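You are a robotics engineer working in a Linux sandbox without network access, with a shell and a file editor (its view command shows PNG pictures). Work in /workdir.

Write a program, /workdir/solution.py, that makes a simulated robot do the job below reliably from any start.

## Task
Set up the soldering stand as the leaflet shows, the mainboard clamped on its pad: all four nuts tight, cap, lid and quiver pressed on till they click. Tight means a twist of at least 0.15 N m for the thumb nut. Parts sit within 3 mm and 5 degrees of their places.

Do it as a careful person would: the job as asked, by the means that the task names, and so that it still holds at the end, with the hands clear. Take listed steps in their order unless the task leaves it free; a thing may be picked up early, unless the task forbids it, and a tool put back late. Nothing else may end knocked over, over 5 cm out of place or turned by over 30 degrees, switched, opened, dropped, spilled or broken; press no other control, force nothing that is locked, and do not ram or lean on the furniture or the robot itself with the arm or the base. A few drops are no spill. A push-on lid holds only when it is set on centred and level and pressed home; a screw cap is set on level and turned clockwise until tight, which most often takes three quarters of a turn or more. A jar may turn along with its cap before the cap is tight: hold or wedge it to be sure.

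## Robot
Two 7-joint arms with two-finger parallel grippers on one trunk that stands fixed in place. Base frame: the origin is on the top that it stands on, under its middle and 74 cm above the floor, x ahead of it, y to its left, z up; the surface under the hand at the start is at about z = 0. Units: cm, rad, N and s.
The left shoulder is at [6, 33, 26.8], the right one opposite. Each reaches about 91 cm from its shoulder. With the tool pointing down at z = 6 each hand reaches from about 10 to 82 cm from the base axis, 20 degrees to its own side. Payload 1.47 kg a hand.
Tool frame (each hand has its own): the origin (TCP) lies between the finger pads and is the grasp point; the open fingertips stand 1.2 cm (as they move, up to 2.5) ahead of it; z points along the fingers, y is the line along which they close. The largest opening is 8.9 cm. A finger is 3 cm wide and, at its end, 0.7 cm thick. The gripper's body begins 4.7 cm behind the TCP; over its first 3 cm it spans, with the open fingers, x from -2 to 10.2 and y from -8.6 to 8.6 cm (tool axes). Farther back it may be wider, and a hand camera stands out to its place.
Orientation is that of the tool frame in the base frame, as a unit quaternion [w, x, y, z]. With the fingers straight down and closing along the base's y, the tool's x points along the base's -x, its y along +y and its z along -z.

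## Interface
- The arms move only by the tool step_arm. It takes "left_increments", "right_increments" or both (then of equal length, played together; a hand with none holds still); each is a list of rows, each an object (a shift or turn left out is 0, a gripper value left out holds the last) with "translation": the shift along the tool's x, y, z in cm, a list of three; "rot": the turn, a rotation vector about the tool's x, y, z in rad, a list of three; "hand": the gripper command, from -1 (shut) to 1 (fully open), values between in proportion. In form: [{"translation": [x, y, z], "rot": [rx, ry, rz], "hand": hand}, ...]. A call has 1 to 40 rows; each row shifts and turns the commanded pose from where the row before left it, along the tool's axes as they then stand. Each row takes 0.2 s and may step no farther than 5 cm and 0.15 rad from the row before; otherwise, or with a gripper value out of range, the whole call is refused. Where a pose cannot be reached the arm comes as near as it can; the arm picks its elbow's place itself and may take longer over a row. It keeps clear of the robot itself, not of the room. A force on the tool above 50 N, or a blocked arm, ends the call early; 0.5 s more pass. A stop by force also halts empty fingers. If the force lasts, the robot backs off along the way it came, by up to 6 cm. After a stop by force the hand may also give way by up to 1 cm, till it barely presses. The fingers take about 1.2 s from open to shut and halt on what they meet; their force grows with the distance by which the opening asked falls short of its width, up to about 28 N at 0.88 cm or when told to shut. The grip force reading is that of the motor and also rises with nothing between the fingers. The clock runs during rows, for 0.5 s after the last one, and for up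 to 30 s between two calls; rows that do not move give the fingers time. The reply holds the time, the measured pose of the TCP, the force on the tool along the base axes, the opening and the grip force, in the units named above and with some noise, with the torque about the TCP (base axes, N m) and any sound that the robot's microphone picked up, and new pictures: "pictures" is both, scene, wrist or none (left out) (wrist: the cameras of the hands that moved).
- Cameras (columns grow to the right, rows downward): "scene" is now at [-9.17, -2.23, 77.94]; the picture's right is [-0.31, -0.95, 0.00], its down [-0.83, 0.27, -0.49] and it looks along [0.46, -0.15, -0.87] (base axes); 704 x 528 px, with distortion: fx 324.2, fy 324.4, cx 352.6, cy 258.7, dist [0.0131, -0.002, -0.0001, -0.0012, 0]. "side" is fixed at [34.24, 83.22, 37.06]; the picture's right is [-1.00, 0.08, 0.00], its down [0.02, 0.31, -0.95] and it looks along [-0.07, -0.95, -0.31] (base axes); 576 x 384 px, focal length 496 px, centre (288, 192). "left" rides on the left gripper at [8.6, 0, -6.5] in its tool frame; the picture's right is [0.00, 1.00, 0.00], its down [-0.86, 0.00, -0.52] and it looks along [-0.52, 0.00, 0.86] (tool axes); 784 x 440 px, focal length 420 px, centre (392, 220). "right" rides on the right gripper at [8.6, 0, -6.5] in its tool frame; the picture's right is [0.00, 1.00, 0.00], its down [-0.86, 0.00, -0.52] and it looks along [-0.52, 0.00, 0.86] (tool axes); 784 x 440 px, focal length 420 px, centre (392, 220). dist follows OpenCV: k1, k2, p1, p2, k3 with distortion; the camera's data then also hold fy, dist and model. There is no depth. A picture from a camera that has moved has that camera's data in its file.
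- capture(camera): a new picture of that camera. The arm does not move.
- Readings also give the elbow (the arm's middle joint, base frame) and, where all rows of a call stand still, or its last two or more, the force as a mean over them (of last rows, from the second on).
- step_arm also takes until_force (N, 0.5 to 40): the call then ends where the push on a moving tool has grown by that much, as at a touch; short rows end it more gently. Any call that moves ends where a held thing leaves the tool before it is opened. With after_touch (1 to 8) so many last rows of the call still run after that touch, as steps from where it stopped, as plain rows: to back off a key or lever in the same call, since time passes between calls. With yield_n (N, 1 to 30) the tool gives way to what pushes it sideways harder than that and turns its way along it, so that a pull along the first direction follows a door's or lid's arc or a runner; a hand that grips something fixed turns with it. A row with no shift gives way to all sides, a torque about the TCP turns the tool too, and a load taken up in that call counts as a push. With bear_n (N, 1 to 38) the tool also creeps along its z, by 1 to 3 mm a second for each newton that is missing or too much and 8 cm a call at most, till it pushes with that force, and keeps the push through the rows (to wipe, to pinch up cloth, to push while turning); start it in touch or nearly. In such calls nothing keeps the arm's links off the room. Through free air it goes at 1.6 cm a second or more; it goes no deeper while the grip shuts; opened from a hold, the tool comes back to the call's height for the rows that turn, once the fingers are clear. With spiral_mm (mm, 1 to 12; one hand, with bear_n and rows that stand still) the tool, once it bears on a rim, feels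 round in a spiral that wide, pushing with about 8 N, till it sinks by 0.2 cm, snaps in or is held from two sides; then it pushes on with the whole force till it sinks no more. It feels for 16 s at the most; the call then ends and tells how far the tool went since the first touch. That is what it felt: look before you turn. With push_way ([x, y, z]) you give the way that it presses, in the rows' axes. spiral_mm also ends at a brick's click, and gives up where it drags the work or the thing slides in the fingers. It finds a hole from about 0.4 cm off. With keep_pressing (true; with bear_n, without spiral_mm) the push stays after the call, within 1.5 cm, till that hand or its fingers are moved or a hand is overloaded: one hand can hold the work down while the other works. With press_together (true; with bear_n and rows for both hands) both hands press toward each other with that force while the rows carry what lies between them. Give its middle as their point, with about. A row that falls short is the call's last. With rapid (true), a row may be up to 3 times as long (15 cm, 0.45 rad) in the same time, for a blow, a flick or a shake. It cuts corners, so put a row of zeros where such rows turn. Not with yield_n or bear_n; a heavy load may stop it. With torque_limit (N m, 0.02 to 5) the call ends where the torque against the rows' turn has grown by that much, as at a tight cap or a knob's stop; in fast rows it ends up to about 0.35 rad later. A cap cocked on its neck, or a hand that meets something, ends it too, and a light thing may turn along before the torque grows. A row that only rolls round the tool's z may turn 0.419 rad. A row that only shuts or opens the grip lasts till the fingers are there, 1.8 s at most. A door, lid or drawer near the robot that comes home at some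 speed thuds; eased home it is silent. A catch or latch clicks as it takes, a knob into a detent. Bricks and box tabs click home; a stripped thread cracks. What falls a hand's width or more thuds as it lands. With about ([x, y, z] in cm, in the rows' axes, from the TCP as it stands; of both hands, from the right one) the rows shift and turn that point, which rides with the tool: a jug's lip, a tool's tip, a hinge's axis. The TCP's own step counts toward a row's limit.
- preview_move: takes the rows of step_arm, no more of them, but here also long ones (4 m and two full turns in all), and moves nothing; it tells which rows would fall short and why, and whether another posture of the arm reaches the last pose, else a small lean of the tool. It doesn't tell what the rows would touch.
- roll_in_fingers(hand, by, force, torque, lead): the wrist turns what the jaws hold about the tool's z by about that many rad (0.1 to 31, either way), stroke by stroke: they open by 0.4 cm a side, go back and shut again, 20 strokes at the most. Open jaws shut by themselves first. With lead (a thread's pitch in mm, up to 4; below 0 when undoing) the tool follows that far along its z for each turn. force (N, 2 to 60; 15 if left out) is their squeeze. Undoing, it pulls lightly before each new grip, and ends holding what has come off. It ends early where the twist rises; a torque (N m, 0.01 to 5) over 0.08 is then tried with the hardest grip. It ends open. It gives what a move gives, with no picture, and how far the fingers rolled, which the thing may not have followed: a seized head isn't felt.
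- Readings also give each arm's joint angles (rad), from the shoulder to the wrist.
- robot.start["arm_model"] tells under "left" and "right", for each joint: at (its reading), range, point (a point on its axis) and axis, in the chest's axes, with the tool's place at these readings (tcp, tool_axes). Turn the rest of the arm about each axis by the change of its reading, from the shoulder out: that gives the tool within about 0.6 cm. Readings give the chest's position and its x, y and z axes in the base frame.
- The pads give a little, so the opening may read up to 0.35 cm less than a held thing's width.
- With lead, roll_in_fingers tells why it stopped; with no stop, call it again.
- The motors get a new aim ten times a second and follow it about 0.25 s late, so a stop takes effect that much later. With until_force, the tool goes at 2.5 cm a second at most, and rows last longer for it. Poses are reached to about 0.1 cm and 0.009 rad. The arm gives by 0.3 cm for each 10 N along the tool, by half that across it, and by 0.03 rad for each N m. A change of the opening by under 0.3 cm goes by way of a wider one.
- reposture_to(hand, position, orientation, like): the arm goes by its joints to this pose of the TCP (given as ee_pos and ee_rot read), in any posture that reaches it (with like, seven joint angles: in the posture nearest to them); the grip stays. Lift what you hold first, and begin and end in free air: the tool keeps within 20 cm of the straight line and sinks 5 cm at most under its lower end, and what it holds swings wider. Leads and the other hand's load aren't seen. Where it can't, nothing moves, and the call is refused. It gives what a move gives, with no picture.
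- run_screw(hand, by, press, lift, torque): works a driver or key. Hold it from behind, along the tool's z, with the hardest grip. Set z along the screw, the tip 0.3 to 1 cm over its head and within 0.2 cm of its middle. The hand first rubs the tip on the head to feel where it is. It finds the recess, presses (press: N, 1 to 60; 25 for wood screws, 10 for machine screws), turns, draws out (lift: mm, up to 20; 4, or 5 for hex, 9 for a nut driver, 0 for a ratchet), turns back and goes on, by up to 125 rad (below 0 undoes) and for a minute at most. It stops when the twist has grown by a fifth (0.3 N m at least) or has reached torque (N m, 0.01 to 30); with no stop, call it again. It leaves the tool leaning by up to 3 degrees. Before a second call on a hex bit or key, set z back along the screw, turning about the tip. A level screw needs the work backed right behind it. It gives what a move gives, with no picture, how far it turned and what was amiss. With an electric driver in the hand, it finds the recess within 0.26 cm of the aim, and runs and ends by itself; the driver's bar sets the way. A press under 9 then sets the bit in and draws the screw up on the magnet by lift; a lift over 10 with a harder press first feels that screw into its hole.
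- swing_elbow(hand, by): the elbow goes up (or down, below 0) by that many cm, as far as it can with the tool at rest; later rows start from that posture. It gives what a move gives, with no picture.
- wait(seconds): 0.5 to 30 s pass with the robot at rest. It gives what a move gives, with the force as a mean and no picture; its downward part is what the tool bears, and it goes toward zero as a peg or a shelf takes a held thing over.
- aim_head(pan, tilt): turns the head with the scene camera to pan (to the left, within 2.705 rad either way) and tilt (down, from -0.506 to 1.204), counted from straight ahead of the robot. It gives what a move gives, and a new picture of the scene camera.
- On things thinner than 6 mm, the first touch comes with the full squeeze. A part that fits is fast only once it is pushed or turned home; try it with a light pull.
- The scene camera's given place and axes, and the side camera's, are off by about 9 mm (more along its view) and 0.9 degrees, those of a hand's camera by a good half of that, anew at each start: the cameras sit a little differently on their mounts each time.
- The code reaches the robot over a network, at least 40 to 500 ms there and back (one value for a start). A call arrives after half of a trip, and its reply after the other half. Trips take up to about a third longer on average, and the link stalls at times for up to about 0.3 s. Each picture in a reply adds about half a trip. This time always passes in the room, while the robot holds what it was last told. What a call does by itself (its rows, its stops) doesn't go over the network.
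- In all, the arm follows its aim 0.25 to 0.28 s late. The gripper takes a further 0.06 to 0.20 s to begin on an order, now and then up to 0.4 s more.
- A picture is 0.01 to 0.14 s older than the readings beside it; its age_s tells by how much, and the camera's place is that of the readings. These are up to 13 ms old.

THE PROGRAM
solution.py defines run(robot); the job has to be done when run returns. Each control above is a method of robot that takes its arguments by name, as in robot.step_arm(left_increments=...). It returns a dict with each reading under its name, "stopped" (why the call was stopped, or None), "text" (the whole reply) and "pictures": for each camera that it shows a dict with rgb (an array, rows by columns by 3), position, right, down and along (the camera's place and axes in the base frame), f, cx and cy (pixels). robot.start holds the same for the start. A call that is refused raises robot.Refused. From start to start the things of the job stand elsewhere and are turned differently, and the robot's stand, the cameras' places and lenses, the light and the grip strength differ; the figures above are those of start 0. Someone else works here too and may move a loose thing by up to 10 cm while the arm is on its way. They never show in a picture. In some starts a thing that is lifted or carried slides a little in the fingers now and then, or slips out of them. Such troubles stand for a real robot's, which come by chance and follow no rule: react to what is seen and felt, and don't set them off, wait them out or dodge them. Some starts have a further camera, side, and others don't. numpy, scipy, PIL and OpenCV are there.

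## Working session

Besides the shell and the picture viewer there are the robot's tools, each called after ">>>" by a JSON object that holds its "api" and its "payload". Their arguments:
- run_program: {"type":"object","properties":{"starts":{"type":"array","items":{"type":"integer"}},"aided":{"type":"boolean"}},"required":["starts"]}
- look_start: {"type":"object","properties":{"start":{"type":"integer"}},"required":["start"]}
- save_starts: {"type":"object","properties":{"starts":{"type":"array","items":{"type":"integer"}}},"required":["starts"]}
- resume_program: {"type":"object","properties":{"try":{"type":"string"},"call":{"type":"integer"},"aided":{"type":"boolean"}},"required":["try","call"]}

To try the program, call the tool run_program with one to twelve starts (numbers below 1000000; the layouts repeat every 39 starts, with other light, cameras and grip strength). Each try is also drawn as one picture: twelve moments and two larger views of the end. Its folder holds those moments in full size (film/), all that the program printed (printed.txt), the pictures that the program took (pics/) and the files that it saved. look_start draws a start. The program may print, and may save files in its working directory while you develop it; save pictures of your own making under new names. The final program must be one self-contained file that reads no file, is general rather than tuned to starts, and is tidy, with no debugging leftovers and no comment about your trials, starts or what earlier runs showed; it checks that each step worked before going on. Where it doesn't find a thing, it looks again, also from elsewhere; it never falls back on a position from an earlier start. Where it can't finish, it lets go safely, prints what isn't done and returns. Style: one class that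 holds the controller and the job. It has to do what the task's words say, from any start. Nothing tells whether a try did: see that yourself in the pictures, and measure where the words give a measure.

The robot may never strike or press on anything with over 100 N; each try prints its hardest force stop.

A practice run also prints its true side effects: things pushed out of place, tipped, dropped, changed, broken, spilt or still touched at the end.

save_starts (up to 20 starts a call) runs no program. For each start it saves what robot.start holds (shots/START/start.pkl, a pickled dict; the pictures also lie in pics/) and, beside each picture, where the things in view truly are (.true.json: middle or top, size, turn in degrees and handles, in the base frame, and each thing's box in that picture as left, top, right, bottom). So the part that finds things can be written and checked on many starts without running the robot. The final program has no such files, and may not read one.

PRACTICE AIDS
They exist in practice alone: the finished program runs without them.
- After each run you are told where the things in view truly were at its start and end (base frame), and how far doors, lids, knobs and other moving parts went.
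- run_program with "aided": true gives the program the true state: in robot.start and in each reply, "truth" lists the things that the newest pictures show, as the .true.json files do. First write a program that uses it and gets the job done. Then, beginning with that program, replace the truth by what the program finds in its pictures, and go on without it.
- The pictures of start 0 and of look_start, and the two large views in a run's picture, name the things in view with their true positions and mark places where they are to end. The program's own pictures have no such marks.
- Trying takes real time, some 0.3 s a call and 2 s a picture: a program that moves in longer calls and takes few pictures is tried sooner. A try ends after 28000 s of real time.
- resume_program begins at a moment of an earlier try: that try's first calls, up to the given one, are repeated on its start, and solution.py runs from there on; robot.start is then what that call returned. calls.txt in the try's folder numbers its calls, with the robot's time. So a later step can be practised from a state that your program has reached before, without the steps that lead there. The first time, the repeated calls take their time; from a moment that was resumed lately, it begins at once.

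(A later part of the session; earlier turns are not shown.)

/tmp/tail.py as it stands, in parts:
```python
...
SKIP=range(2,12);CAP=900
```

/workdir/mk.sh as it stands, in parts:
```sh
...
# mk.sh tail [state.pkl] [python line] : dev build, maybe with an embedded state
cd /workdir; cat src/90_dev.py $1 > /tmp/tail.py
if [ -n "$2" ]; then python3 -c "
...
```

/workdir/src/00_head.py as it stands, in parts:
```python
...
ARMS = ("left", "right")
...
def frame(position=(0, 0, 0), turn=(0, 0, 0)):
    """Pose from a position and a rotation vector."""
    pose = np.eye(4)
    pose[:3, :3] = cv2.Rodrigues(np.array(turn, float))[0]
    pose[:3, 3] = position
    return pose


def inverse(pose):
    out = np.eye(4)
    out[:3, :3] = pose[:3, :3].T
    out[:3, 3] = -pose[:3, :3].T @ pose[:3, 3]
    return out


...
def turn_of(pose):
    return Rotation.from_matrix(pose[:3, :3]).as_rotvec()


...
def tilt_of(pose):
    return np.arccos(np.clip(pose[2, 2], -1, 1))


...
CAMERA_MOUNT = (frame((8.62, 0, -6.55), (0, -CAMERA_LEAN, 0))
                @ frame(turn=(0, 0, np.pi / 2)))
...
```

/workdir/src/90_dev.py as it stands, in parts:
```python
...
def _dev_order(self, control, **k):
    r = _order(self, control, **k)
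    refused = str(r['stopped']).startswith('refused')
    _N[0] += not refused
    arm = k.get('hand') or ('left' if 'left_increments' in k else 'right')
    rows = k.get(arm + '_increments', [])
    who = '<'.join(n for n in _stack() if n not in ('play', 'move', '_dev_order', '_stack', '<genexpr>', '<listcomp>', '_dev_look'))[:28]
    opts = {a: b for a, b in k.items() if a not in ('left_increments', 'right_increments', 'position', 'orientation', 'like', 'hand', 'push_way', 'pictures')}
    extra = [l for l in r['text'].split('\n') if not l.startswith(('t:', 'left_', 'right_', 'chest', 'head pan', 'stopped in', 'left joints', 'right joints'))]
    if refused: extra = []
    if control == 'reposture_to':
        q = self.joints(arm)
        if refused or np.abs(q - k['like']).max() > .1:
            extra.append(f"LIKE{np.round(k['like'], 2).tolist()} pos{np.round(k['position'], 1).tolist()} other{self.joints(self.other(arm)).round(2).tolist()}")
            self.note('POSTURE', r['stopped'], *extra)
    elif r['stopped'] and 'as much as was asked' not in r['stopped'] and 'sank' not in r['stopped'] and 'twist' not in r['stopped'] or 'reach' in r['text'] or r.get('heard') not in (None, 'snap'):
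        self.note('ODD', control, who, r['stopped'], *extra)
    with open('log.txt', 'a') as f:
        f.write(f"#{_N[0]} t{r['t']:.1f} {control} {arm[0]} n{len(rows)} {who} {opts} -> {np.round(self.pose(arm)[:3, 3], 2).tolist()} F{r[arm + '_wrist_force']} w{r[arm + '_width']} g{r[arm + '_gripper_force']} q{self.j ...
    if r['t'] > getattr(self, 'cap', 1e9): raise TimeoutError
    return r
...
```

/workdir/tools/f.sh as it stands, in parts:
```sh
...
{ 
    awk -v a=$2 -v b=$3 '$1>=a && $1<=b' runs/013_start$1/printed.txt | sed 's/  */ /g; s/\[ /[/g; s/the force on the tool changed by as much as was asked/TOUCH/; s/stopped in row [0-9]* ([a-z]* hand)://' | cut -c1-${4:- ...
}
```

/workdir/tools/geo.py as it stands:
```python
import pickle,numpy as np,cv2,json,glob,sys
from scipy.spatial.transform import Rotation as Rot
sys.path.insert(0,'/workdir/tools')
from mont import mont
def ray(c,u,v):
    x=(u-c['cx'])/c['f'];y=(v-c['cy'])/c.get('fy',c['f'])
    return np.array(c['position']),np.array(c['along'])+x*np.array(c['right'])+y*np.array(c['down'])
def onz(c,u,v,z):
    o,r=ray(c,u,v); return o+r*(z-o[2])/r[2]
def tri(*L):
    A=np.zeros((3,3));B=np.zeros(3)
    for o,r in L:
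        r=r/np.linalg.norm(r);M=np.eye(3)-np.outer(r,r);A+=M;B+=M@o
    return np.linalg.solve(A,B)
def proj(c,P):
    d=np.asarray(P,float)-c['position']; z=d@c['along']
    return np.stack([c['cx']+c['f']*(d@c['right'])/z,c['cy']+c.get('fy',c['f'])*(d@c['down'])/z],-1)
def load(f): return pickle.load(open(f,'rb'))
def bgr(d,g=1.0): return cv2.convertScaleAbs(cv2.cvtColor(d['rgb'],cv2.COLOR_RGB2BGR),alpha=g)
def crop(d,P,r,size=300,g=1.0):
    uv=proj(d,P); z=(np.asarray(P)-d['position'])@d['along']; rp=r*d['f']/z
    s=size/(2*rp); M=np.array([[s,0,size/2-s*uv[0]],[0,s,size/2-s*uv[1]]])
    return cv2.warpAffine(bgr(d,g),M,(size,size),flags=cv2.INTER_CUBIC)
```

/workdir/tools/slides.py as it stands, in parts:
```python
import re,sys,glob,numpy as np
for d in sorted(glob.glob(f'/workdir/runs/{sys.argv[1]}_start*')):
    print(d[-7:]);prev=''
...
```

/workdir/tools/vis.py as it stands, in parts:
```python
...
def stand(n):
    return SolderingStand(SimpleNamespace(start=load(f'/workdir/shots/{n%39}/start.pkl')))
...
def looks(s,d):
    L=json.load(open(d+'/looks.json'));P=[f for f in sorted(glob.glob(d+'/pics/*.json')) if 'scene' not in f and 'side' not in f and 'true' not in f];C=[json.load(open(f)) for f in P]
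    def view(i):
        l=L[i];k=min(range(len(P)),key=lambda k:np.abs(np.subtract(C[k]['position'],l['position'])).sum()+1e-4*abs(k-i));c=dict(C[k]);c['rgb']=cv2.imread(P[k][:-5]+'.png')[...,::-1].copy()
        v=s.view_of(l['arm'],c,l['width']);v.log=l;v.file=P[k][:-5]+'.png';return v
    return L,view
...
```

>>> {"api": "run_program", "payload": {"starts": [99,103,98,106,80,85,79]}}

```text
start 99: the program ran to its end; ended at 995 s after 420 calls; force stops 0; side effects: none; picture: runs/014_start99/film.png
truly, at the start (base frame, cm): soldering stand base middle [31.9, 8.1, 2.4], turned 91.0 degrees; small heat pad middle [21.5, 45.2, 0.9], turned -10.0 degrees; customer mainboard middle [27.6, 30.7, 1.5], turned -90.0 degrees; black spacer middle [45.9, 14.6, 0.5], turned -39.0 degrees; black spacer middle [20.7, 37.0, 0.5], turned 21.0 degrees; black spacer middle [5.1, 19.1, 0.5], turned -8.0 degrees; black spacer middle [13.3, 13.6, 0.5], turned -18.0 degrees; clamp bar middle [44.2, 35.5, 1.6], turned 0.0 degrees; clamp bar middle [48.8, 35.5, 1.6], turned 0.0 degrees; large solder reel middle [45.3, -2.6, 1.4], turned 75.0 degrees; sealed rosin tin middle [52.5, -17.4, 0.9], turned 89.0 degrees; brass wool pot middle [29.7, -14.8, 1.9], turned 119.0 degrees; tip wiper middle [34.9, -37.5, 0.7], turned -77.0 degrees; cordless iron middle [34.3, -28.7, 2.1], turned -88.0 degrees; thumb nut middle [30.4, 47.8, 0.7], turned 179.0 degrees; thumb nut middle [34.6, 27.1, 1.2], turned 71.0 degrees
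truly, at the end (base frame, cm): soldering stand base middle [31.9, 8.1, 2.4], turned 91.0 degrees; small heat pad middle [31.9, 6.7, 1.5], turned -89.0 degrees; customer mainboard middle [32.0, 6.6, 2.0], turned 91.0 degrees; black spacer middle [45.9, 14.6, 0.5], turned -39.0 degrees; black spacer middle [20.7, 37.0, 0.5], turned 21.0 degrees; black spacer middle [5.1, 19.1, 0.5], turned -8.0 degrees; black spacer middle [13.3, 13.6, 0.5], turned -18.0 degrees; clamp bar middle [44.2, 35.5, 1.6], turned 0.0 degrees; clamp bar middle [48.8, 35.5, 1.6], turned 0.0 degrees; large solder reel middle [29.0, -2.9, 2.4], turned 77.0 degrees; sealed rosin tin middle [35.8, -2.8, 1.9], turned 46.0 degrees; brass wool pot middle [28.3, 14.9, 2.4], turned 136.0 degrees; tip wiper middle [35.8, 15.1, 1.7], turned 91.0 degrees; cordless iron middle [34.4, 23.8, 0.8], turned -96.0 degrees; thumb nut middle [30.4, 47.8, 0.7], turned 179.0 degrees; thumb nut middle [34.6, 27.1, 1.2], turned 71.0 degrees

start 103: the program ran to its end; ended at 916 s after 423 calls; force stops 0; side effects: none; picture: runs/014_start103/film.png
truly, at the start (base frame, cm): soldering stand base middle [28.9, -6.1, 2.4], turned 10.0 degrees; small heat pad middle [42.7, 34.8, 0.8], turned 46.0 degrees; customer mainboard middle [22.8, 17.3, 1.5], turned -91.0 degrees; black spacer middle [35.8, 6.2, 0.5], turned 39.0 degrees; black spacer middle [43.5, 9.7, 0.5], turned 113.0 degrees; black spacer middle [14.3, 22.4, 0.5], turned 13.0 degrees; black spacer middle [15.3, 11.8, 0.5], turned -10.0 degrees; clamp bar middle [39.5, 21.8, 1.6], turned -1.0 degrees; clamp bar middle [44.1, 21.8, 1.6], turned -1.0 degrees; large solder reel middle [17.4, -28.2, 1.8], turned -156.0 degrees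; sealed rosin tin middle [35.2, -29.2, 1.4], turned 44.0 degrees; brass wool pot middle [43.3, -25.5, 1.9], turned -27.0 degrees; tip wiper middle [54.9, -35.0, 0.7], turned 40.0 degrees; cordless iron middle [31.7, -42.3, 2.0], turned -90.0 degrees; thumb nut middle [29.2, 11.0, 1.0], turned 2.0 degrees; thumb nut middle [24.5, 30.0, 1.2], turned -56.0 degrees
truly, at the end (base frame, cm): soldering stand base middle [28.9, -6.1, 2.4], turned 10.0 degrees; small heat pad middle [27.4, -6.3, 1.5], turned 10.0 degrees; customer mainboard middle [27.4, -6.4, 2.0], turned 12.0 degrees; black spacer middle [35.8, 6.2, 0.5], turned 39.0 degrees; black spacer middle [43.5, 9.7, 0.5], turned 113.0 degrees; black spacer middle [14.3, 22.4, 0.5], turned 13.0 degrees; black spacer middle [15.3, 11.8, 0.5], turned -10.0 degrees; clamp bar middle [39.5, 21.8, 1.6], turned -1.0 degrees; clamp bar middle [44.1, 21.8, 1.6], turned -1.0 degrees; large solder reel middle [17.6, -4.8, 2.4], turned 98.0 degrees; sealed rosin tin middle [18.8, -11.7, 1.9], turned 99.0 degrees; brass wool pot middle [35.1, -1.5, 2.4], turned -47.0 degrees; tip wiper middle [36.5, -8.7, 1.7], turned -170.0 degrees; cordless iron middle [41.6, -8.2, 1.8], turned 11.0 degrees; thumb nut middle [29.2, 11.0, 1.0], turned 2.0 degrees; thumb nut middle [24.5, 30.0, 1.2], turned -56.0 degrees

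start 98: the program ran to its end; ended at 926 s after 395 calls; force stops 0; side effects: none; picture: runs/014_start98/film.png
truly, at the start (base frame, cm): soldering stand base middle [28.3, -37.0, 2.4], turned -90.0 degrees; small heat pad middle [18.1, 2.7, 0.8], turned -32.0 degrees; customer mainboard middle [22.3, -14.7, 1.5], turned -90.0 degrees; black spacer middle [16.1, -39.2, 0.5], turned -104.0 degrees; black spacer middle [44.1, -39.2, 0.5], turned 119.0 degrees; black spacer middle [28.1, 5.0, 0.5], turned 95.0 degrees; black spacer middle [15.4, -33.2, 0.5], turned 96.0 degrees; clamp bar middle [38.9, -9.9, 1.6], turned 0.0 degrees; clamp bar middle [43.5, -9.9, 1.6], turned 0.0 degrees; large solder reel middle [45.6, -63.9, 1.4], turned 50.0 degrees; sealed rosin tin middle [29.6, -70.8, 1.4], turned 83.0 degrees; brass wool pot middle [10.8, -67.9, 1.9], turned 94.0 degrees; tip wiper middle [42.4, -46.2, 0.7], turned -23.0 degrees; cordless iron middle [19.2, -76.0, 2.1], turned -100.0 degrees; thumb nut middle [39.3, -25.1, 0.7], turned 34.0 degrees; thumb nut middle [50.7, -7.0, 0.7], turned 64.0 degrees
truly, at the end (base frame, cm): soldering stand base middle [28.3, -37.0, 2.4], turned -90.0 degrees; small heat pad middle [28.3, -35.5, 1.5], turned 90.0 degrees; customer mainboard middle [28.2, -35.5, 2.0], turned -89.0 degrees; black spacer middle [16.1, -39.2, 0.5], turned -104.0 degrees; black spacer middle [44.1, -39.2, 0.5], turned 119.0 degrees; black spacer middle [28.1, 5.0, 0.5], turned 95.0 degrees; black spacer middle [15.4, -33.2, 0.5], turned 96.0 degrees; clamp bar middle [38.9, -9.9, 1.6], turned 0.0 degrees; clamp bar middle [43.5, -9.9, 1.6], turned 0.0 degrees; large solder reel middle [31.5, -26.0, 2.4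], turned 81.0 degrees; sealed rosin tin middle [24.5, -26.0, 1.9], turned 158.0 degrees; brass wool pot middle [31.7, -43.8, 2.4], turned 139.0 degrees; tip wiper middle [24.2, -44.1, 1.7], turned -90.0 degrees; cordless iron middle [27.7, -49.2, 10.7], turned -96.0 degrees; thumb nut middle [39.3, -25.1, 0.7], turned 34.0 degrees; thumb nut middle [50.7, -7.0, 0.7], turned 64.0 degrees

start 106: the program ran to its end; ended at 383 s after 177 calls; force stops 0; side effects: none; picture: runs/014_start106/film.png
truly, at the start (base frame, cm): soldering stand base middle [23.3, -22.0, 2.4], turned -90.0 degrees; small heat pad middle [37.5, 18.9, 0.8], turned 43.0 degrees; customer mainboard middle [17.6, 0.7, 1.5], turned -88.0 degrees; black spacer middle [20.4, 6.4, 1.0], turned 171.0 degrees; black spacer middle [37.7, -7.1, 0.5], turned -92.0 degrees; black spacer middle [24.1, -5.0, 0.7], turned -7.0 degrees; black spacer middle [39.7, -3.8, 0.8], turned -65.0 degrees; clamp bar middle [34.0, 6.1, 1.6], turned 2.0 degrees; clamp bar middle [38.6, 6.3, 1.6], turned 2.0 degrees; large solder reel middle [28.8, -64.6, 1.7], turned 97.0 degrees; sealed rosin tin middle [14.4, -45.9, 1.4], turned -93.0 degrees; brass wool pot middle [5.3, -17.4, 1.4], turned 138.0 degrees; tip wiper middle [36.2, -15.1, 0.7], turned 99.0 degrees; cordless iron middle [26.8, -59.6, 2.1], turned -88.0 degrees; thumb nut middle [46.6, 2.9, 0.7], turned -84.0 degrees; thumb nut middle [2.9, -11.0, 0.7], turned -170.0 degrees
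truly, at the end (base frame, cm): soldering stand base middle [23.3, -22.0, 2.4], turned -90.0 degrees; small heat pad middle [37.5, 18.9, 0.8], turned 43.0 degrees; customer mainboard middle [23.3, -20.4, 1.2], turned -89.0 degrees; black spacer middle [20.4, 6.4, 1.0], turned 171.0 degrees; black spacer middle [37.7, -7.1, 0.5], turned -92.0 degrees; black spacer middle [24.1, -5.0, 0.7], turned -7.0 degrees; black spacer middle [39.7, -3.8, 0.8], turned -65.0 degrees; clamp bar middle [34.0, 6.1, 1.6], turned 2.0 degrees; clamp bar middle [38.6, 6.3, 1.6], turned 2.0 degrees; large solder reel middle [28.8, -64.6, 1.7], turned 97.0 degrees; sealed rosin tin middle [14.4, -45.9, 1.4], turned -93.0 degrees; brass wool pot middle [5.3, -17.4, 1.4], turned 138.0 degrees; tip wiper middle [36.2, -15.1, 0.7], turned 99.0 degrees; cordless iron middle [26.8, -59.6, 2.1], turned -88.0 degrees; thumb nut middle [46.6, 2.9, 0.7], turned -84.0 degrees; thumb nut middle [2.9, -11.0, 0.7], turned -170.0 degrees

start 80: the program ran to its end; ended at 664 s after 277 calls; force stops 1, the hardest at 50 N; side effects: none; picture: runs/014_start80/film.png
truly, at the start (base frame, cm): soldering stand base middle [28.3, -17.0, 2.4], turned -90.0 degrees; small heat pad middle [15.3, 22.8, 0.8], turned -88.0 degrees; customer mainboard middle [11.9, 5.4, 1.5], turned -93.0 degrees; black spacer middle [14.6, -15.4, 0.5], turned -134.0 degrees; black spacer middle [48.0, 17.2, 0.5], turned -95.0 degrees; black spacer middle [44.1, -13.3, 0.5], turned 81.0 degrees; black spacer middle [38.8, -10.7, 0.5], turned -24.0 degrees; clamp bar middle [28.8, 9.4, 1.6], turned -3.0 degrees; clamp bar middle [33.4, 9.1, 1.6], turned -3.0 degrees; large solder reel middle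 [27.8, -64.4, 1.4], turned 68.0 degrees; sealed rosin tin middle [44.0, -38.4, 1.4], turned 66.0 degrees; brass wool pot middle [28.5, -42.9, 1.9], turned 177.0 degrees; tip wiper middle [17.8, -35.2, 1.1], turned -170.0 degrees; cordless iron middle [31.7, -52.3, 2.1], turned -90.0 degrees; thumb nut middle [40.2, 11.8, 0.7], turned 165.0 degrees; thumb nut middle [32.9, 23.2, 0.7], turned 20.0 degrees
truly, at the end (base frame, cm): soldering stand base middle [28.3, -17.0, 2.4], turned -90.0 degrees; small heat pad middle [47.7, -63.1, 0.5], turned -28.0 degrees; customer mainboard middle [28.3, -15.5, 1.2], turned -89.0 degrees; black spacer middle [14.6, -15.4, 0.5], turned -134.0 degrees; black spacer middle [48.0, 17.2, 0.5], turned -95.0 degrees; black spacer middle [44.1, -13.3, 0.5], turned 81.0 degrees; black spacer middle [38.8, -10.7, 0.5], turned -24.0 degrees; clamp bar middle [28.8, 9.3, 1.6], turned -3.0 degrees; clamp bar middle [33.4, 9.1, 1.6], turned -3.0 degrees; large solder reel middle [27.8, -64.4, 1.4], turned 68.0 degrees; sealed rosin tin middle [44.0, -38.4, 1.4], turned 66.0 degrees; brass wool pot middle [28.5, -42.9, 1.9], turned 177.0 degrees; tip wiper middle [17.8, -35.2, 1.1], turned -170.0 degrees; cordless iron middle [31.7, -52.3, 2.1], turned -90.0 degrees; thumb nut middle [40.2, 11.8, 0.7], turned 165.0 degrees; thumb nut middle [32.9, 23.2, 0.7], turned 20.0 degrees

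start 85: the program ran to its end; ended at 781 s after 330 calls; force stops 0; side effects: st cap is still touched; picture: runs/014_start85/film.png
truly, at the start (base frame, cm): soldering stand base middle [29.5, -22.3, 2.4], turned 0.0 degrees; small heat pad middle [43.9, 18.1, 0.5], turned 108.0 degrees; customer mainboard middle [27.5, -4.3, 1.5], turned -90.0 degrees; black spacer middle [33.8, -12.0, 0.5], turned -56.0 degrees; black spacer middle [60.0, 0.0, 0.5], turned 7.0 degrees; black spacer middle [29.7, 4.3, 1.0], turned 127.0 degrees; black spacer middle [26.1, -34.8, 0.5], turned -18.0 degrees; clamp bar middle [44.2, 0.5, 1.6], turned 0.0 degrees; clamp bar middle [48.8, 0.5, 1.6], turned 0.0 degrees; large solder reel middle [38.8, -55.0, 1.9], turned 76.0 degrees; sealed rosin tin middle [31.1, -68.5, 0.9], turned -150.0 degrees; brass wool pot middle [42.1, -72.7, 1.4], turned -94.0 degrees; tip wiper middle [36.5, -47.0, 1.2], turned -53.0 degrees; cordless iron middle [34.7, -61.8, 2.1], turned -89.0 degrees; thumb nut middle [55.7, -2.6, 0.7], turned 178.0 degrees; thumb nut middle [49.0, -15.6, 0.7], turned -102.0 degrees
truly, at the end (base frame, cm): soldering stand base middle [29.5, -22.3, 2.4], turned 0.0 degrees; small heat pad middle [28.1, -22.3, 1.5], turned 180.0 degrees; customer mainboard middle [28.0, -22.3, 2.0], turned 0.0 degrees; black spacer middle [33.8, -12.0, 0.5], turned -56.0 degrees; black spacer middle [60.0, 0.0, 0.5], turned 7.0 degrees; black spacer middle [29.7, 4.3, 1.0], turned 127.0 degrees; clamp bar middle [44.2, 0.5, 1.6], turned 0.0 degrees; clamp bar middle [48.8, 0.5, 1.6], turned 0.0 degrees; large solder reel middle [18.6, -19.0, 2.4], turned 152.0 degrees; sealed rosin tin middle [18.6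, -26.1, 1.9], turned -60.0 degrees; brass wool pot middle [42.1, -72.7, 1.4], turned -94.0 degrees; tip wiper middle [36.5, -47.0, 1.2], turned -53.0 degrees; cordless iron middle [34.7, -61.8, 2.1], turned -89.0 degrees; thumb nut middle [55.7, -2.6, 0.7], turned 178.0 degrees; thumb nut middle [49.0, -15.6, 0.7], turned -102.0 degrees; thumb nut middle [19.1, -10.7, 0.7], turned 164.0 degrees

start 79: the program ran to its end; ended at 1007 s after 439 calls; force stops 0; side effects: pressed on wallx+ with the arm or base; picture: runs/014_start79/film.png
truly, at the start (base frame, cm): soldering stand base middle [33.3, -2.0, 2.4], turned -90.0 degrees; small heat pad middle [27.6, 42.9, 0.5], turned 148.0 degrees; customer mainboard middle [27.6, 20.7, 1.5], turned -90.0 degrees; black spacer middle [47.3, 2.3, 0.5], turned 14.0 degrees; black spacer middle [50.7, -1.2, 0.5], turned 64.0 degrees; black spacer middle [13.9, 7.4, 0.5], turned -171.0 degrees; black spacer middle [19.1, 30.7, 0.5], turned -11.0 degrees; clamp bar middle [44.2, 25.5, 1.6], turned 0.0 degrees; clamp bar middle [48.8, 25.5, 1.6], turned 0.0 degrees; large solder reel middle [47.7, -13.4, 1.4], turned -116.0 degrees; sealed rosin tin middle [12.2, -23.4, 0.9], turned -112.0 degrees; brass wool pot middle [22.9, -22.7, 1.9], turned -76.0 degrees; tip wiper middle [57.5, -31.8, 0.7], turned 56.0 degrees; cordless iron middle [36.7, -37.3, 2.1], turned -90.0 degrees; thumb nut middle [33.4, 19.6, 1.2], turned -60.0 degrees; thumb nut middle [27.9, 31.5, 1.2], turned 161.0 degrees
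truly, at the end (base frame, cm): soldering stand base middle [33.3, -2.0, 2.4], turned -90.0 degrees; small heat pad middle [33.4, -0.5, 1.5], turned 90.0 degrees; customer mainboard middle [33.1, -0.6, 2.1], turned -90.0 degrees; black spacer middle [47.3, 2.3, 0.5], turned 14.0 degrees; black spacer middle [50.7, -1.2, 0.5], turned 64.0 degrees; black spacer middle [13.9, 7.4, 0.5], turned -171.0 degrees; black spacer middle [19.1, 30.7, 0.5], turned -11.0 degrees; clamp bar middle [44.2, 25.5, 1.6], turned 0.0 degrees; clamp bar middle [48.8, 25.5, 1.6], turned 0.0 degrees; large solder reel middle [36.5, 9.0, 2.4], turned -117.0 degrees; sealed rosin tin middle [29.5, 9.0, 1.9], turned 143.0 degrees; brass wool pot middle [22.9, -22.7, 1.9], turned -76.0 degrees; tip wiper middle [29.2, -8.9, 1.7], turned 90.0 degrees; cordless iron middle [36.7, -37.3, 2.1], turned -90.0 degrees; thumb nut middle [33.4, 19.6, 1.2], turned -60.0 degrees; thumb nut middle [27.9, 31.5, 1.2], turned 161.0 degrees
```

```bash
cd /workdir
cat tools/lg.py; for s in 99 103 98 106 80 85 79; do echo "== $s"; grep -h "=====\|FAILED\|RESULT\|FELL" runs/014_start$s/printed.txt | sed 's/===== //' | awk '{printf "%s | ", $0}' | cut -c1-700; echo; done
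```

```text
import sys,re,glob
run,a,b=sys.argv[1],float(sys.argv[2]),float(sys.argv[3]);only=sys.argv[4] if len(sys.argv)>4 else None;N=int(sys.argv[5]) if len(sys.argv)>5 else 70
d=sorted(glob.glob(f'/workdir/runs/*{run}'))[-1];prev=None;out=[]
for l in open(d+'/printed.txt'):
    m=re.match(r'([\d.]+) #(\d+) (.*)',l)
    if not m:
        if l.strip(): out.append(l.strip()[:200])
        continue
    t=float(m[1]);x=m[3]
    if not a<=t<=b: continue
    if x.startswith('    ') and not x.strip().startswith(('short','pressed','rolled')) and not (only and 'FIND' in only): continue
    if x.startswith('POSTURE None'):
        q=[list(map(float,s.split(','))) for s in re.findall(r'(?:q|LIKE)\[([^\]]*)\]',x)]
        if max(abs(u-v) for u,v in zip(*q))<.45: continue
    if only and not re.search(only,x): continue
    x=re.sub(r'\s+',' ',x).replace('[ ','[').replace(' ]',']').replace(', ',',')
    x=re.sub(r'(?<!\d)0\.','.',x);x=re.sub(r'\S*\): the force on the tool changed[ a-z]*','T',x);x=re.sub(r'; the commanded pose.*','',x);x=re.sub(r' other\[.*','',x);x=x.replace('<attempt<fill<run<','').replace('step_arm ','')
    if x[:24]==prev and 'POSTURE' in x: continue
    prev=x[:24];out.append(f'{t:.0f}#{m[2]} {x[:190]}')
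print('\n'.join(out[:N]));print('...',len(out)) if len(out)>N else 0
== 99
93.9 #51 0 pad | 171.4 #73 1 mainboard | 219.9 #94 12 tin | 263.1 #115 13 reel | 309.0 #135 14 cap | 390.6 #174 15 wiper | 588.5 #246 16 pot | 632.9 #268 17 lid | 676.2 #289 18 quiver | 863.9 #370 FAILED 18 quiver | 863.9 #370 19 iron | 994.6 #420 RESULT TIME CAP at 19 iron failed [18] | 

== 103
97.0 #52 0 pad | 160.6 #74 1 mainboard | 201.4 #95 12 tin | 236.6 #114 13 reel | 268.5 #129 FELL reel [ 17.4 -28.    0.3] from 4.8 | 314.3 #153 14 cap | 394.8 #195 15 wiper | 439.3 #221 16 pot | 475.7 #240 17 lid | 517.4 #262 18 quiver | 550.9 #277 FELL quiver [ 16.7 -37.6   0.3] from 4.7 | 828.2 #390 FAILED 18 quiver | 828.2 #390 19 iron | 884.0 #410 inspect | 916.4 #423 RESULT undone ['spacer', 'spacer', 'spacer', 'spacer', 'bar', 'bar', 'nut', 'nut', 'nut', 'nut', 'quiver', 'iron'] failed [18] | 

== 98
102.8 #48 0 pad | 184.4 #69 1 mainboard | 232.7 #90 12 tin | 467.2 #199 13 reel | 517.1 #219 14 cap | 573.4 #244 15 wiper | 631.0 #269 16 pot | 675.7 #288 17 lid | 727.3 #311 18 quiver | 775.5 #331 19 iron | 905.8 #381 inspect | 925.3 #388 RESULT undone ['spacer', 'spacer', 'spacer', 'spacer', 'bar', 'bar', 'nut', 'nut', 'nut', 'nut'] failed [] | 

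== 106
83.0 #48 0 pad | 186.0 #99 FAILED 0 pad | 186.0 #99 1 mainboard | 369.5 #169 FAILED 1 mainboard | 369.5 #169 inspect | 382.6 #176 RESULT undone ['pad', 'mainboard', 'spacer', 'spacer', 'spacer', 'spacer', 'bar', 'bar', 'nut', 'nut', 'nut', 'nut', 'tin', 'reel', 'cap', 'wiper', 'pot', 'lid', 'quiver', 'iron'] failed [0, 1] | 

== 80
106.3 #58 0 pad | 220.2 #94 FELL pad [ 45.8 -65.2   0. ] from 1.3 | 429.5 #191 FAILED 0 pad | 429.5 #191 1 mainboard | 646.0 #272 FAILED 1 mainboard | 646.0 #272 inspect | 663.5 #277 RESULT undone ['pad', 'mainboard', 'spacer', 'spacer', 'spacer', 'spacer', 'bar', 'bar', 'nut', 'nut', 'nut', 'nut', 'tin', 'reel', 'cap', 'wiper', 'pot', 'lid', 'quiver', 'iron'] failed [0, 1] | 

== 85
95.7 #49 0 pad | 159.6 #69 1 mainboard | 203.1 #89 12 tin | 329.4 #146 13 reel | 380.1 #167 14 cap | 780.9 #321 RESULT TIME CAP at 14 cap failed [] | 

== 79
104.9 #55 0 pad | 191.7 #78 FELL pad [33.  -0.3  1.1] from 2.0 | 208.8 #88 1 mainboard | 252.6 #108 12 tin | 390.2 #173 13 reel | 435.8 #193 14 cap | 486.0 #218 15 wiper | 581.2 #264 16 pot | 735.3 #323 FAILED 16 pot | 735.3 #323 17 lid | 1007.4 #438 RESULT TIME CAP at 17 lid failed [16] | 
```

```bash
cd /workdir; python3 tools/lg.py 014_start106 0 190 . 40; echo; python3 tools/lg.py 014_start80 100 430 . 60
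```

```text
Traceback (most recent call last):
  File "/workdir/tools/lg.py", line 14, in <module>
    if max(abs(u-v) for u,v in zip(*q))<.45: continue
       ~~~^^^^^^^^^^^^^^^^^^^^^^^^^^^^^
  File "/workdir/tools/lg.py", line 14, in <genexpr>
    if max(abs(u-v) for u,v in zip(*q))<.45: continue
                        ^^^
ValueError: not enough values to unpack (expected 2, got 1)
Traceback (most recent call last):
  File "/workdir/tools/lg.py", line 14, in <module>
    if max(abs(u-v) for u,v in zip(*q))<.45: continue
       ~~~^^^^^^^^^^^^^^^^^^^^^^^^^^^^^
  File "/workdir/tools/lg.py", line 14, in <genexpr>
    if max(abs(u-v) for u,v in zip(*q))<.45: continue
                        ^^^
ValueError: not enough values to unpack (expected 2, got 1)
```

```bash
cd /workdir; python3 - <<'E'
import re
t=open('tools/lg.py').read()
t=t.replace("if max(abs(u-v) for u,v in zip(*q))<.45: continue","if len(q)<2 or max(abs(u-v) for u,v in zip(*q))<.45: continue")
open('tools/lg.py','w').write(t)
t=open('src/90_dev.py').read()
t=t.replace('''extra.append(f"LIKE''','''extra.append(f"q{q.round(2).tolist()} LIKE''')
open('src/90_dev.py','w').write(t)
E
python3 tools/lg.py 014_start106 0 190 . 30; echo; python3 tools/lg.py 014_start80 100 430 . 45
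```

```text
59#33 calibration [np.float64(.82),np.float64(.85),np.float64(.83),np.float64(.8),np.float64(.78),np.float64(.87)]
59#33 left mount [-.28 .01 .07] [-.0033 .0055 -.0041] base [23.45 -22.005 .063] [.0016 -.0029 -1.5577] .79
83#48 calibration [np.float64(.79),np.float64(.82),np.float64(.77),np.float64(.8),np.float64(.79),np.float64(.66)]
83#48 right mount [.39 -.24 .27] [-.0077 .0105 -.0097] base [23.388 -22.017 .098] [.003 -.0039 -1.5616] .75
83#48 ===== 0 pad
186#99 FAILED 0 pad
186#99 ===== 1 mainboard

106#58 calibration [np.float64(.71),np.float64(.75),np.float64(.75),np.float64(.71),np.float64(.73),np.float64(.77)]
106#58 right mount [-.14 -.03 -1.63] [-.0133 -.0045 .0009] base [28.266 -16.911 .052] [.0032 .0018 -1.5745] .74
106#58 ===== 0 pad
146#64 locate pad [15.23 22.86 .38] 3 .92
146#64 plan pad right detour 2.14 [-.6 . 2.39] lean 10 slants [7,10] to [46. -65. .] 0 
159#68 follow pad [.02 .01 -.] .002 .84
167#71 hold pad [-.48 -. 1.96] change [.01 -. .] [-. .002 .014] .79
203#87 locate pad [45.87 -65.14 .1] 0 .94
203#87 plan pad right direct .06 [. . 2.4] lean 0 slants [0,0] to [28.3 -15.4 1.] 0 
211#91 follow pad [-.05 .04 .] -.001 .82
218#94 hold pad [.35 . 2.19] change [.06 . -.] [. -.009 .008] .73
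220#94 FELL pad [45.8 -65.2 .] from 1.3
220#95 ODD lower<lift stopped in row 5 (right hand): the held thing left the tool
235#102 locate pad [45.67 -65.31 .11] 0 .93
235#102 plan pad right direct .06 [. . 2.4] lean 0 slants [0,0] to [28.3 -15.4 1.] 0 
243#106 follow pad [-.03 .01 .] -.001 .84
250#109 ODD grip<close_on<seize<attempt< stopped in row 1 (right hand): the held thing left the tool
268#118 locate pad [45.72 -65.66 .13] 0 .95
268#118 plan pad right direct .35 [. . 2.4] lean 0 slants [0,0] to [28.3 -15.4 1.] 0 
275#122 follow pad [.05 -.04 .] -.0 .9
305#134 locate pad [45.76 -65.87 .12] 0 .95
305#134 plan pad right direct 3.06 [. . 2.4] lean 0 slants [0,0] to [28.3 -15.4 1.] 0 
313#138 follow pad [-.05 .01 .] -.0 .82
320#141 ODD grip<close_on<seize<attempt< stopped in row 1 (right hand): the force on the tool passed its limit at 50 N (the readings are from after the stop)
339#150 locate pad [46.52 -64.34 .11] 0 .94
339#150 plan pad right direct 3.35 [. . 2.4] lean 0 slants [0,0] to [28.3 -15.4 1.] 0 
345#154 follow pad [.05 -.02 .] .001 .9
376#166 locate pad [46.56 -64.59 .11] 0 .94
376#166 plan pad right direct 6.06 [. . 2.4] lean 0 slants [0,0] to [28.3 -15.4 1.] 0 
384#170 follow pad [. .01 .] -.001 .84
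391#173 ODD grip<close_on<seize<attempt< stopped in row 1 (right hand): the held thing left the tool
409#182 locate pad [47.7 -62.77 .11] 1 .94
409#182 plan pad right direct 3.06 [. . 2.4] lean 0 slants [0,0] to [28.3 -15.4 1.] 0 
417#186 follow pad [-.03 -. .] .001 .85
430#191 FAILED 0 pad
430#191 ===== 1 mainboard
```

```bash
cd /workdir; cat tools/cl.sh; sed -n '68,72p;91,112p;138,143p' runs/014_start80/log.txt | sed 's/ q\[[^]]*\]//' | cut -c1-215; grep -n "" runs/014_start106/printed.txt | sed -n 1,200p | awk '$2=="#48" || $2 > "#48"' | head -0; grep "pad" runs/014_start106/printed.txt | head -20
```

```text
#!/bin/bash
# cl.sh run a b : calls a..b of log.txt
d=$(ls -d /workdir/runs/*$1 | tail -1)
awk -v a=$2 -v b=$3 '{n=substr($1,2)+0} n>=a && n<=b' $d/log.txt | sed "s/step_arm //; s/{}//; s/'until_force': //; s/, /,/g; s/| None//; s/<[a-z_<]*//; s/(.* hand)//; s/reposture_to/RP/" | cut -c1-${4:-150}
#68 t159.4 step_arm r n1 grip<seize<attempt<fill<run< {} -> [15.25, 21.95, 7.17] F[-0.4, 0.4, 0.2] w7.21 g0.0 | None | 
#69 t161.7 step_arm r n7 lower<close_on<seize<attempt {'until_force': 4.0} -> [15.43, 22.15, 4.08] F[-0.5, 0.8, 0.2] w7.21 g0.1 | None | 
#70 t164.9 step_arm r n12 lower<close_on<seize<attempt {'until_force': 3.0} -> [15.49, 22.16, 2.59] F[0.2, -0.3, -0.8] w7.21 g0.1 | None | 
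#71 t167.0 step_arm r n1 grip<close_on<seize<attempt< {} -> [15.45, 22.17, 2.64] F[-0.7, -0.6, 0.6] w5.8 g25.3 | None | 
#72 t169.9 step_arm r n10 lower<lift<attempt<fill<run< {'until_force': 9.0} -> [15.67, 22.4, 7.09] F[-0.2, 0.1, 0.1] w5.8 g25.6 | None | 
#91 t210.8 step_arm r n1 grip<seize<attempt<fill<run< {} -> [45.9, -65.1, 6.9] F[0.9, 1.1, 0.3] w7.21 g0.0 | None | 
#92 t213.1 step_arm r n7 lower<close_on<seize<attempt {'until_force': 4.0} -> [45.5, -65.03, 3.86] F[0.0, -1.0, 0.2] w7.21 g0.1 | None | 
#93 t216.3 step_arm r n12 lower<close_on<seize<attempt {'until_force': 3.0} -> [45.47, -65.06, 2.44] F[0.6, -0.3, -0.2] w7.21 g0.1 | None | 
#94 t218.4 step_arm r n1 grip<close_on<seize<attempt< {} -> [45.5, -65.11, 2.57] F[-1.2, 0.3, 3.8] w5.59 g25.2 | None | 
#95 t220.2 step_arm r n11 lower<lift<attempt<fill<run< {'until_force': 9.0} -> [45.46, -65.05, 3.84] F[0.5, 0.4, 0.3] w1.1 g1.2 | row 5 (right hand): the held thing left the tool | 
#96 t221.8 step_arm r n4 rise<views_from<views_on<loc {} -> [45.42, -64.98, 14.02] F[0.6, -0.2, 0.1] w0.03 g20.9 | None | 
#97 t224.0 step_arm r n1 grip<views_from<views_on<loc {} -> [45.45, -64.98, 14.0] F[0.4, 0.5, 0.5] w8.89 g0.0 | None | 
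#98 t226.9 reposture_to r n0 swing<assume<travel<views_fr {} -> [45.95, -63.95, 13.74] F[0.6, 1.0, 0.9] w8.89 g0.2 | None | 
#99 t227.9 step_arm r n1 travel<views_from<views_on<l {} -> [46.15, -64.2, 12.54] F[-0.3, -0.3, -0.6] w8.89 g0.0 | None | 
#100 t229.0 step_arm r n1 rise<travel<views_from<views {} -> [46.23, -64.67, 13.97] F[-0.5, 0.1, -0.7] w8.89 g0.0 | None | 
#101 t234.2 reposture_to r n0 swing<assume<travel<views_fr {} -> [44.69, -65.98, 13.71] F[-0.3, -0.4, 0.7] w8.89 g0.0 | None | 
#102 t235.1 step_arm r n1 travel<views_from<views_on<l {} -> [44.81, -65.86, 12.52] F[0.2, -0.5, -0.4] w8.89 g0.0 | None | 
#103 t236.6 step_arm r n1 rise<travel<seize<attempt<fi {} -> [45.25, -65.47, 14.02] F[0.2, -0.6, 0.6] w8.89 g0.0 | None | 
#104 t239.9 reposture_to r n0 swing<assume<travel<seize<at {} -> [45.77, -65.21, 13.65] F[0.8, -0.6, 0.3] w8.89 g0.0 | None | 
#105 t241.4 step_arm r n3 travel<seize<attempt<fill<ru {} -> [45.63, -65.32, 6.96] F[0.0, -0.2, -0.2] w8.89 g0.0 | None | 
#106 t242.7 step_arm r n1 grip<seize<attempt<fill<run< {} -> [45.65, -65.33, 6.97] F[0.7, 0.0, -0.3] w7.2 g0.0 | None | 
#107 t245.1 step_arm r n7 lower<close_on<seize<attempt {'until_force': 4.0} -> [45.37, -65.32, 3.81] F[-1.0, -0.2, -0.5] w7.2 g0.0 | None | 
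#108 t248.2 step_arm r n12 lower<close_on<seize<attempt {'until_force': 3.0} -> [45.34, -65.3, 2.42] F[0.1, -0.1, -0.2] w7.2 g0.0 | None | 
#109 t250.5 step_arm r n1 grip<close_on<seize<attempt< {} -> [45.42, -65.6, 3.0] F[0.0, 0.2, 0.7] w0.0 g7.1 | row 1 (right hand): the held thing left the tool | 
#110 t252.6 step_arm r n1 grip<let_go<seize<attempt<fi {} -> [45.47, -65.64, 3.04] F[-0.2, 0.3, -0.1] w7.18 g0.1 | None | 
#111 t254.4 step_arm r n5 let_go<seize<attempt<fill<ru {} -> [45.43, -65.59, 7.46] F[-0.1, -0.1, 0.3] w7.18 g0.0 | None | 
#112 t255.9 step_arm r n3 rise<views_from<views_on<loc {} -> [45.33, -65.56, 13.98] F[-0.1, -0.7, -1.3] w7.18 g0.1 | None | 
#138 t312.9 step_arm r n1 grip<seize<attempt<fill<run< {} -> [45.73, -65.9, 6.93] F[0.0, 0.6, -0.2] w7.23 g0.0 | None | 
#139 t315.2 step_arm r n7 lower<close_on<seize<attempt {'until_force': 4.0} -> [45.33, -65.77, 3.83] F[-0.2, 1.3, 0.4] w7.23 g0.0 | None | 
#140 t318.4 step_arm r n12 lower<close_on<seize<attempt {'until_force': 3.0} -> [45.35, -65.8, 2.44] F[0.0, 0.2, 0.3] w7.23 g0.1 | None | 
#141 t320.3 step_arm r n1 grip<close_on<seize<attempt< {} -> [45.36, -66.12, 3.2] F[-1.2, -2.2, 5.9] w2.49 g1.3 | row 1 (right hand): the force on the tool passed its limit at 50 N (the readings are from after the s
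#142 t322.8 step_arm r n1 grip<let_go<seize<attempt<fi {} -> [45.41, -66.05, 3.14] F[-0.9, 0.3, -0.5] w7.17 g0.0 | None | stops so far: 1, the hardest at 50 N
#143 t324.6 step_arm r n5 let_go<seize<attempt<fill<ru {} -> [45.31, -65.86, 7.53] F[-0.9, 0.5, 0.0] w7.17 g0.1 | None | stops so far: 1, the hardest at 50 N
83.0 #48 ===== 0 pad
186.0 #99 FAILED 0 pad
382.6 #176 RESULT undone ['pad', 'mainboard', 'spacer', 'spacer', 'spacer', 'spacer', 'bar', 'bar', 'nut', 'nut', 'nut', 'nut', 'tin', 'reel', 'cap', 'wiper', 'pot', 'lid', 'quiver', 'iron'] failed [0, 1]
```

```bash
cd /workdir/tools; cat > z2.py <<'E'
from vis import *
def rel(st,arm,pic):
    w,x,y,z=st[arm+'_ee_rot'];T=frame(st[arm+'_ee_pos'],Rotation.from_quat([x,y,z,w]).as_rotvec())
    seen=frame(pic['position'],Rotation.from_matrix(np.transpose([pic['right'],pic['down'],pic['along']])).as_rotvec())
    M=inverse(T)@seen
    return f"{(M-CAMERA_MOUNT)[:3,3].round(2)} {np.degrees(turn_of(inverse(CAMERA_MOUNT)@M)).round(1)} f{pic['f']:.0f}"
for n in range(0,39,3):
    st=load(f'/workdir/shots/{n}/start.pkl');print(n,*[rel(st,a,st['pictures'][a]) for a in ARMS],st['pictures']['left']['rgb'].shape)
print(st['left_ee_pos'],st['left_ee_rot'],st['pictures']['left']['position'],st['pictures']['left']['along'])
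E
python3 z2.py; ls ../runs/014_start80/ ../runs/014_start80/pics | head -24 | tr '\n' ' '; cat ../runs/014_start80/pics/0*right.json | head -c 600
```

```text
0 [-0.11  0.02  0.03] [0. 0. 0.] f420 [-0.04  0.02  0.02] [0. 0. 0.] f420 (440, 784, 3)
3 [ 0.07  0.1  -0.02] [-0.1 -0.  -0. ] f420 [ 0.02  0.06 -0.01] [-0.1 -0.  -0. ] f420 (440, 784, 3)
6 [ 0.02 -0.11  0.01] [0. 0. 0.] f420 [ 0.01 -0.07 -0.01] [0.1 0.1 0. ] f420 (440, 784, 3)
9 [ 0.04 -0.12  0.01] [-0.  -0.   0.1] f420 [ 0.05 -0.06  0.05] [-0.  -0.   0.1] f420 (440, 784, 3)
12 [0.04 0.11 0.02] [-0.1  0.   0.1] f420 [0.02 0.06 0.01] [-0.1  0.   0.1] f420 (440, 784, 3)
15 [ 0.17 -0.07  0.04] [ 0.  0. -0.] f420 [ 0.05 -0.05  0.  ] [ 0. -0. -0.] f420 (440, 784, 3)
18 [ 0.01 -0.13 -0.03] [-0.1 -0.  -0. ] f420 [ 0.04 -0.08  0.02] [-0.1 -0.  -0. ] f420 (440, 784, 3)
21 [ 0.05 -0.11  0.01] [-0.1  0.1 -0. ] f420 [-0.01 -0.04 -0.01] [-0.1 -0.   0. ] f420 (440, 784, 3)
24 [-0.11  0.02  0.02] [-0.1  0.  -0. ] f420 [-0.02  0.    0.02] [-0.1  0.  -0. ] f420 (440, 784, 3)
27 [-0.01 -0.13  0.03] [-0.1 -0.   0. ] f420 [-0.01 -0.06 -0.03] [-0.1 -0.   0. ] f420 (440, 784, 3)
30 [ 0.12 -0.07  0.01] [ 0.   0.1 -0.1] f420 [ 0.07 -0.04 -0.02] [ 0.   0.1 -0.1] f420 (440, 784, 3)
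33 [0.11 0.   0.01] [-0.1  0.1  0. ] f420 [0.06 0.01 0.04] [-0.1  0.1  0. ] f420 (440, 784, 3)
36 [0.07 0.08 0.02] [-0.1  0.1  0. ] f420 [ 0.02  0.05 -0.  ] [-0.1  0.1  0. ] f420 (440, 784, 3)
[39.64, 23.91, 33.16] [0.0, 0.0, 1.0, 0.0] [30.95 23.99 39.69] [ 0.52  0.   -0.86]
../runs/014_start80/: calls.txt film film.png log.txt looks.json pics printed.txt solution.py state0.pkl state1.pkl state2.pkl  ../runs/014_start80/pics: 000_left.json 000_left.png 000_right.json 000_right.png 000_scene.json 000_scene.png 000_side.json 000_side.png 003_scene.json 003_scene.png {"position": [33.17, -48.67, 32.04], "right": [0.0009, 1.0, 0.0018], "down": [0.8564, -0.0018, 0.5163], "along": [0.5163, 0.0011, -0.8564], "f": 420.2, "cx": 392.0, "cy": 220.0, "age_s": 0.027}{"position": [27.99, -59.79, 45.63], "right": [-1.0, 0.0046, 0.0019], "down": [0.0046, 1.0, 0.004], "along": [-0.0019, 0.004, -1.0], "f": 420.2, "cx": 392.0, "cy": 220.0, "age_s": 0.035}{"position": [28.03, -44.06, 45.61], "right": [-1.0, 0.0, 0.0007], "down": [0.0001, 1.0, 0.0049], "along": [-0.0007, 0.0049, -1.0], "f": 420.2, "cx": 392.0, "cy": 220.0, "age_s": 0.027}{"position": [27.96, -28.37, 45.65],
```

```bash
cd /workdir/tools; sed -n 100,103p ../runs/014_start80/calls.txt | cut -c1-200; cat > t_off.py <<'E'
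from vis import *
import re
d=glob.glob(f'/workdir/runs/{sys.argv[1]}')[0];L=json.load(open(d+'/looks.json'))
P=[json.load(open(f)) for f in sorted(glob.glob(d+'/pics/*.json')) if 'scene' not in f and 'side' not in f and 'true' not in f]
log={int(m[1]):(np.array(eval(m[2])),np.array(eval(m[3]))) for m in re.finditer(r'#(\d+) .*?-> (\[.*?\]).* q(\[.*?\]) \|',open(d+'/log.txt').read())}
off={a:np.zeros(3) for a in ARMS};s=stand(int(d.split('start')[-1]));out=[]
for l in L:
    c=min(P,key=lambda c:np.abs(np.subtract(c['position'],l['position'])).sum())
    seen=frame(c['position'],Rotation.from_matrix(np.transpose([c['right'],c['down'],c['along']])).as_rotvec());T=seen@inverse(CAMERA_MOUNT)
    p,q=log[l['call']];off[l['arm']]=off[l['arm']]+T[:3,3]-p
    out.append((l['arm'],l['call'],off[l['arm']].copy(),T,q,c['age_s']))
if len(sys.argv)>2:
  for a,c,o,T,q,age in out:
    if a==sys.argv[2] and c<int(sys.argv[3]): print(c,T[:3,3].round(0),'yaw',round(np.degrees(np.arctan2(T[1,0],T[0,0]))),'tilt',round(180-np.degrees(tilt_of(T))),'off',o.round(2),'in tool',(o@T[:3,:3]).round(2),age)
for a in ARMS:
    O=np.array([o for b,_,o,*_ in out if b==a]);print(d[-8:],a,O.mean(0).round(2),O.std(0).round(2))
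E
python3 t_off.py 014_start80 right 110; for s in 99 103 98 106 85 79; do python3 t_off.py 014_start$s; done
```

```text
100 229.0 s step_arm
101 234.2 s reposture_to
102 235.1 s step_arm
103 236.6 s step_arm
6 [ 28. -56.  36.] yaw -90 tilt 31 off [-0.    0.01 -0.35] in tool [-0.18 -0.    0.29] 0.035
8 [ 28. -40.  36.] yaw -90 tilt 31 off [-0.02  0.03 -0.38] in tool [-0.22  0.02  0.31] 0.027
10 [ 28. -24.  36.] yaw -90 tilt 31 off [-0.03  0.02 -0.36] in tool [-0.2   0.03  0.3 ] 0.026
12 [28. -9. 36.] yaw -90 tilt 31 off [ 0.    0.   -0.35] in tool [-0.19 -0.    0.3 ] 0.024
44 [ 29. -19.  14.] yaw -72 tilt 0 off [-0.09  0.24 -0.29] in tool [-0.26  0.01  0.29] 0.047
46 [25. -6. 11.] yaw -72 tilt 57 off [ 0.08 -0.17 -0.31] in tool [-0.15 -0.03  0.33] 0.045
49 [ 28. -15.  14.] yaw 87 tilt 0 off [-0.02 -0.15 -0.35] in tool [-0.15 -0.01  0.35] 0.052
52 [ 28. -28.  11.] yaw 88 tilt 57 off [ 0.01  0.29 -0.32] in tool [-0.11  0.    0.42] 0.024
56 [ 27. -16.  14.] yaw 144 tilt 0 off [ 0.13 -0.1  -0.34] in tool [-0.17 -0.    0.34] 0.031
58 [ 27. -18.  14.] yaw -144 tilt 0 off [ 0.1   0.13 -0.34] in tool [-0.16  0.04  0.34] 0.051
60 [20. 24. 12.] yaw -171 tilt 29 off [-0.06  0.01 -0.36] in tool [-0.12  0.02  0.35] 0.031
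64 [19. 21. 12.] yaw -27 tilt 14 off [-0.25  0.15 -0.26] in tool [-0.22 -0.02  0.33] 0.031
68 [15. 22.  7.] yaw -88 tilt 7 off [-0.03  0.26 -0.3 ] in tool [-0.23  0.02  0.33] 0.025
71 [15. 22.  3.] yaw -88 tilt 7 off [-0.    0.28 -0.3 ] in tool [-0.25 -0.01  0.33] 0.045
84 [ 46. -64.  13.] yaw 70 tilt 0 off [-0.09 -0.11 -0.35] in tool [-0.14 -0.05  0.35] 0.03
87 [ 45. -65.  13.] yaw -147 tilt 0 off [ 0.15  0.11 -0.33] in tool [-0.19  0.01  0.33] 0.053
91 [ 46. -65.   7.] yaw -30 tilt 0 off [-0.19  0.14 -0.31] in tool [-0.23 -0.03  0.31] 0.027
94 [ 45. -65.   3.] yaw -30 tilt 0 off [-0.2   0.14 -0.3 ] in tool [-0.24 -0.02  0.3 ] 0.043
99 [ 46. -64.  12.] yaw 70 tilt 0 off [-0.13 -0.13 -0.34] in tool [-0.17 -0.08  0.34] 0.043
102 [ 45. -66.  13.] yaw -147 tilt 0 off [ 0.1   0.08 -0.33] in tool [-0.13  0.02  0.33] 0.033
106 [ 45. -65.   7.] yaw -30 tilt 0 off [-0.19  0.12 -0.34] in tool [-0.23 -0.    0.34] 0.03
_start80 left [-0.05  0.08 -0.02] [0.02 0.03 0.02]
_start80 right [-0.01  0.03 -0.34] [0.11 0.15 0.02]
_start99 left [ 0.09 -0.09 -0.01] [0.03 0.03 0.02]
_start99 right [ 0.04 -0.03  0.01] [0.03 0.03 0.02]
start103 left [-0.15 -0.01  0.03] [0.03 0.03 0.02]
start103 right [-0.08 -0.02  0.01] [0.02 0.03 0.02]
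_start98 left [ 0.12 -0.03 -0.14] [0.03 0.05 0.03]
_start98 right [ 0.04 -0.03  0.01] [0.02 0.02 0.02]
start106 left [ 0.15 -0.02  0.03] [0.03 0.03 0.02]
start106 right [ 0.05 -0.03  0.03] [0.02 0.03 0.02]
_start85 left [ 0.13 -0.04  0.03] [0.02 0.03 0.02]
_start85 right [ 0.04 -0.01  0.03] [0.02 0.03 0.02]
_start79 left [ 0.01 -0.13 -0.  ] [0.03 0.02 0.02]
_start79 right [ 0.03 -0.04 -0.01] [0.02 0.02 0.02]
```

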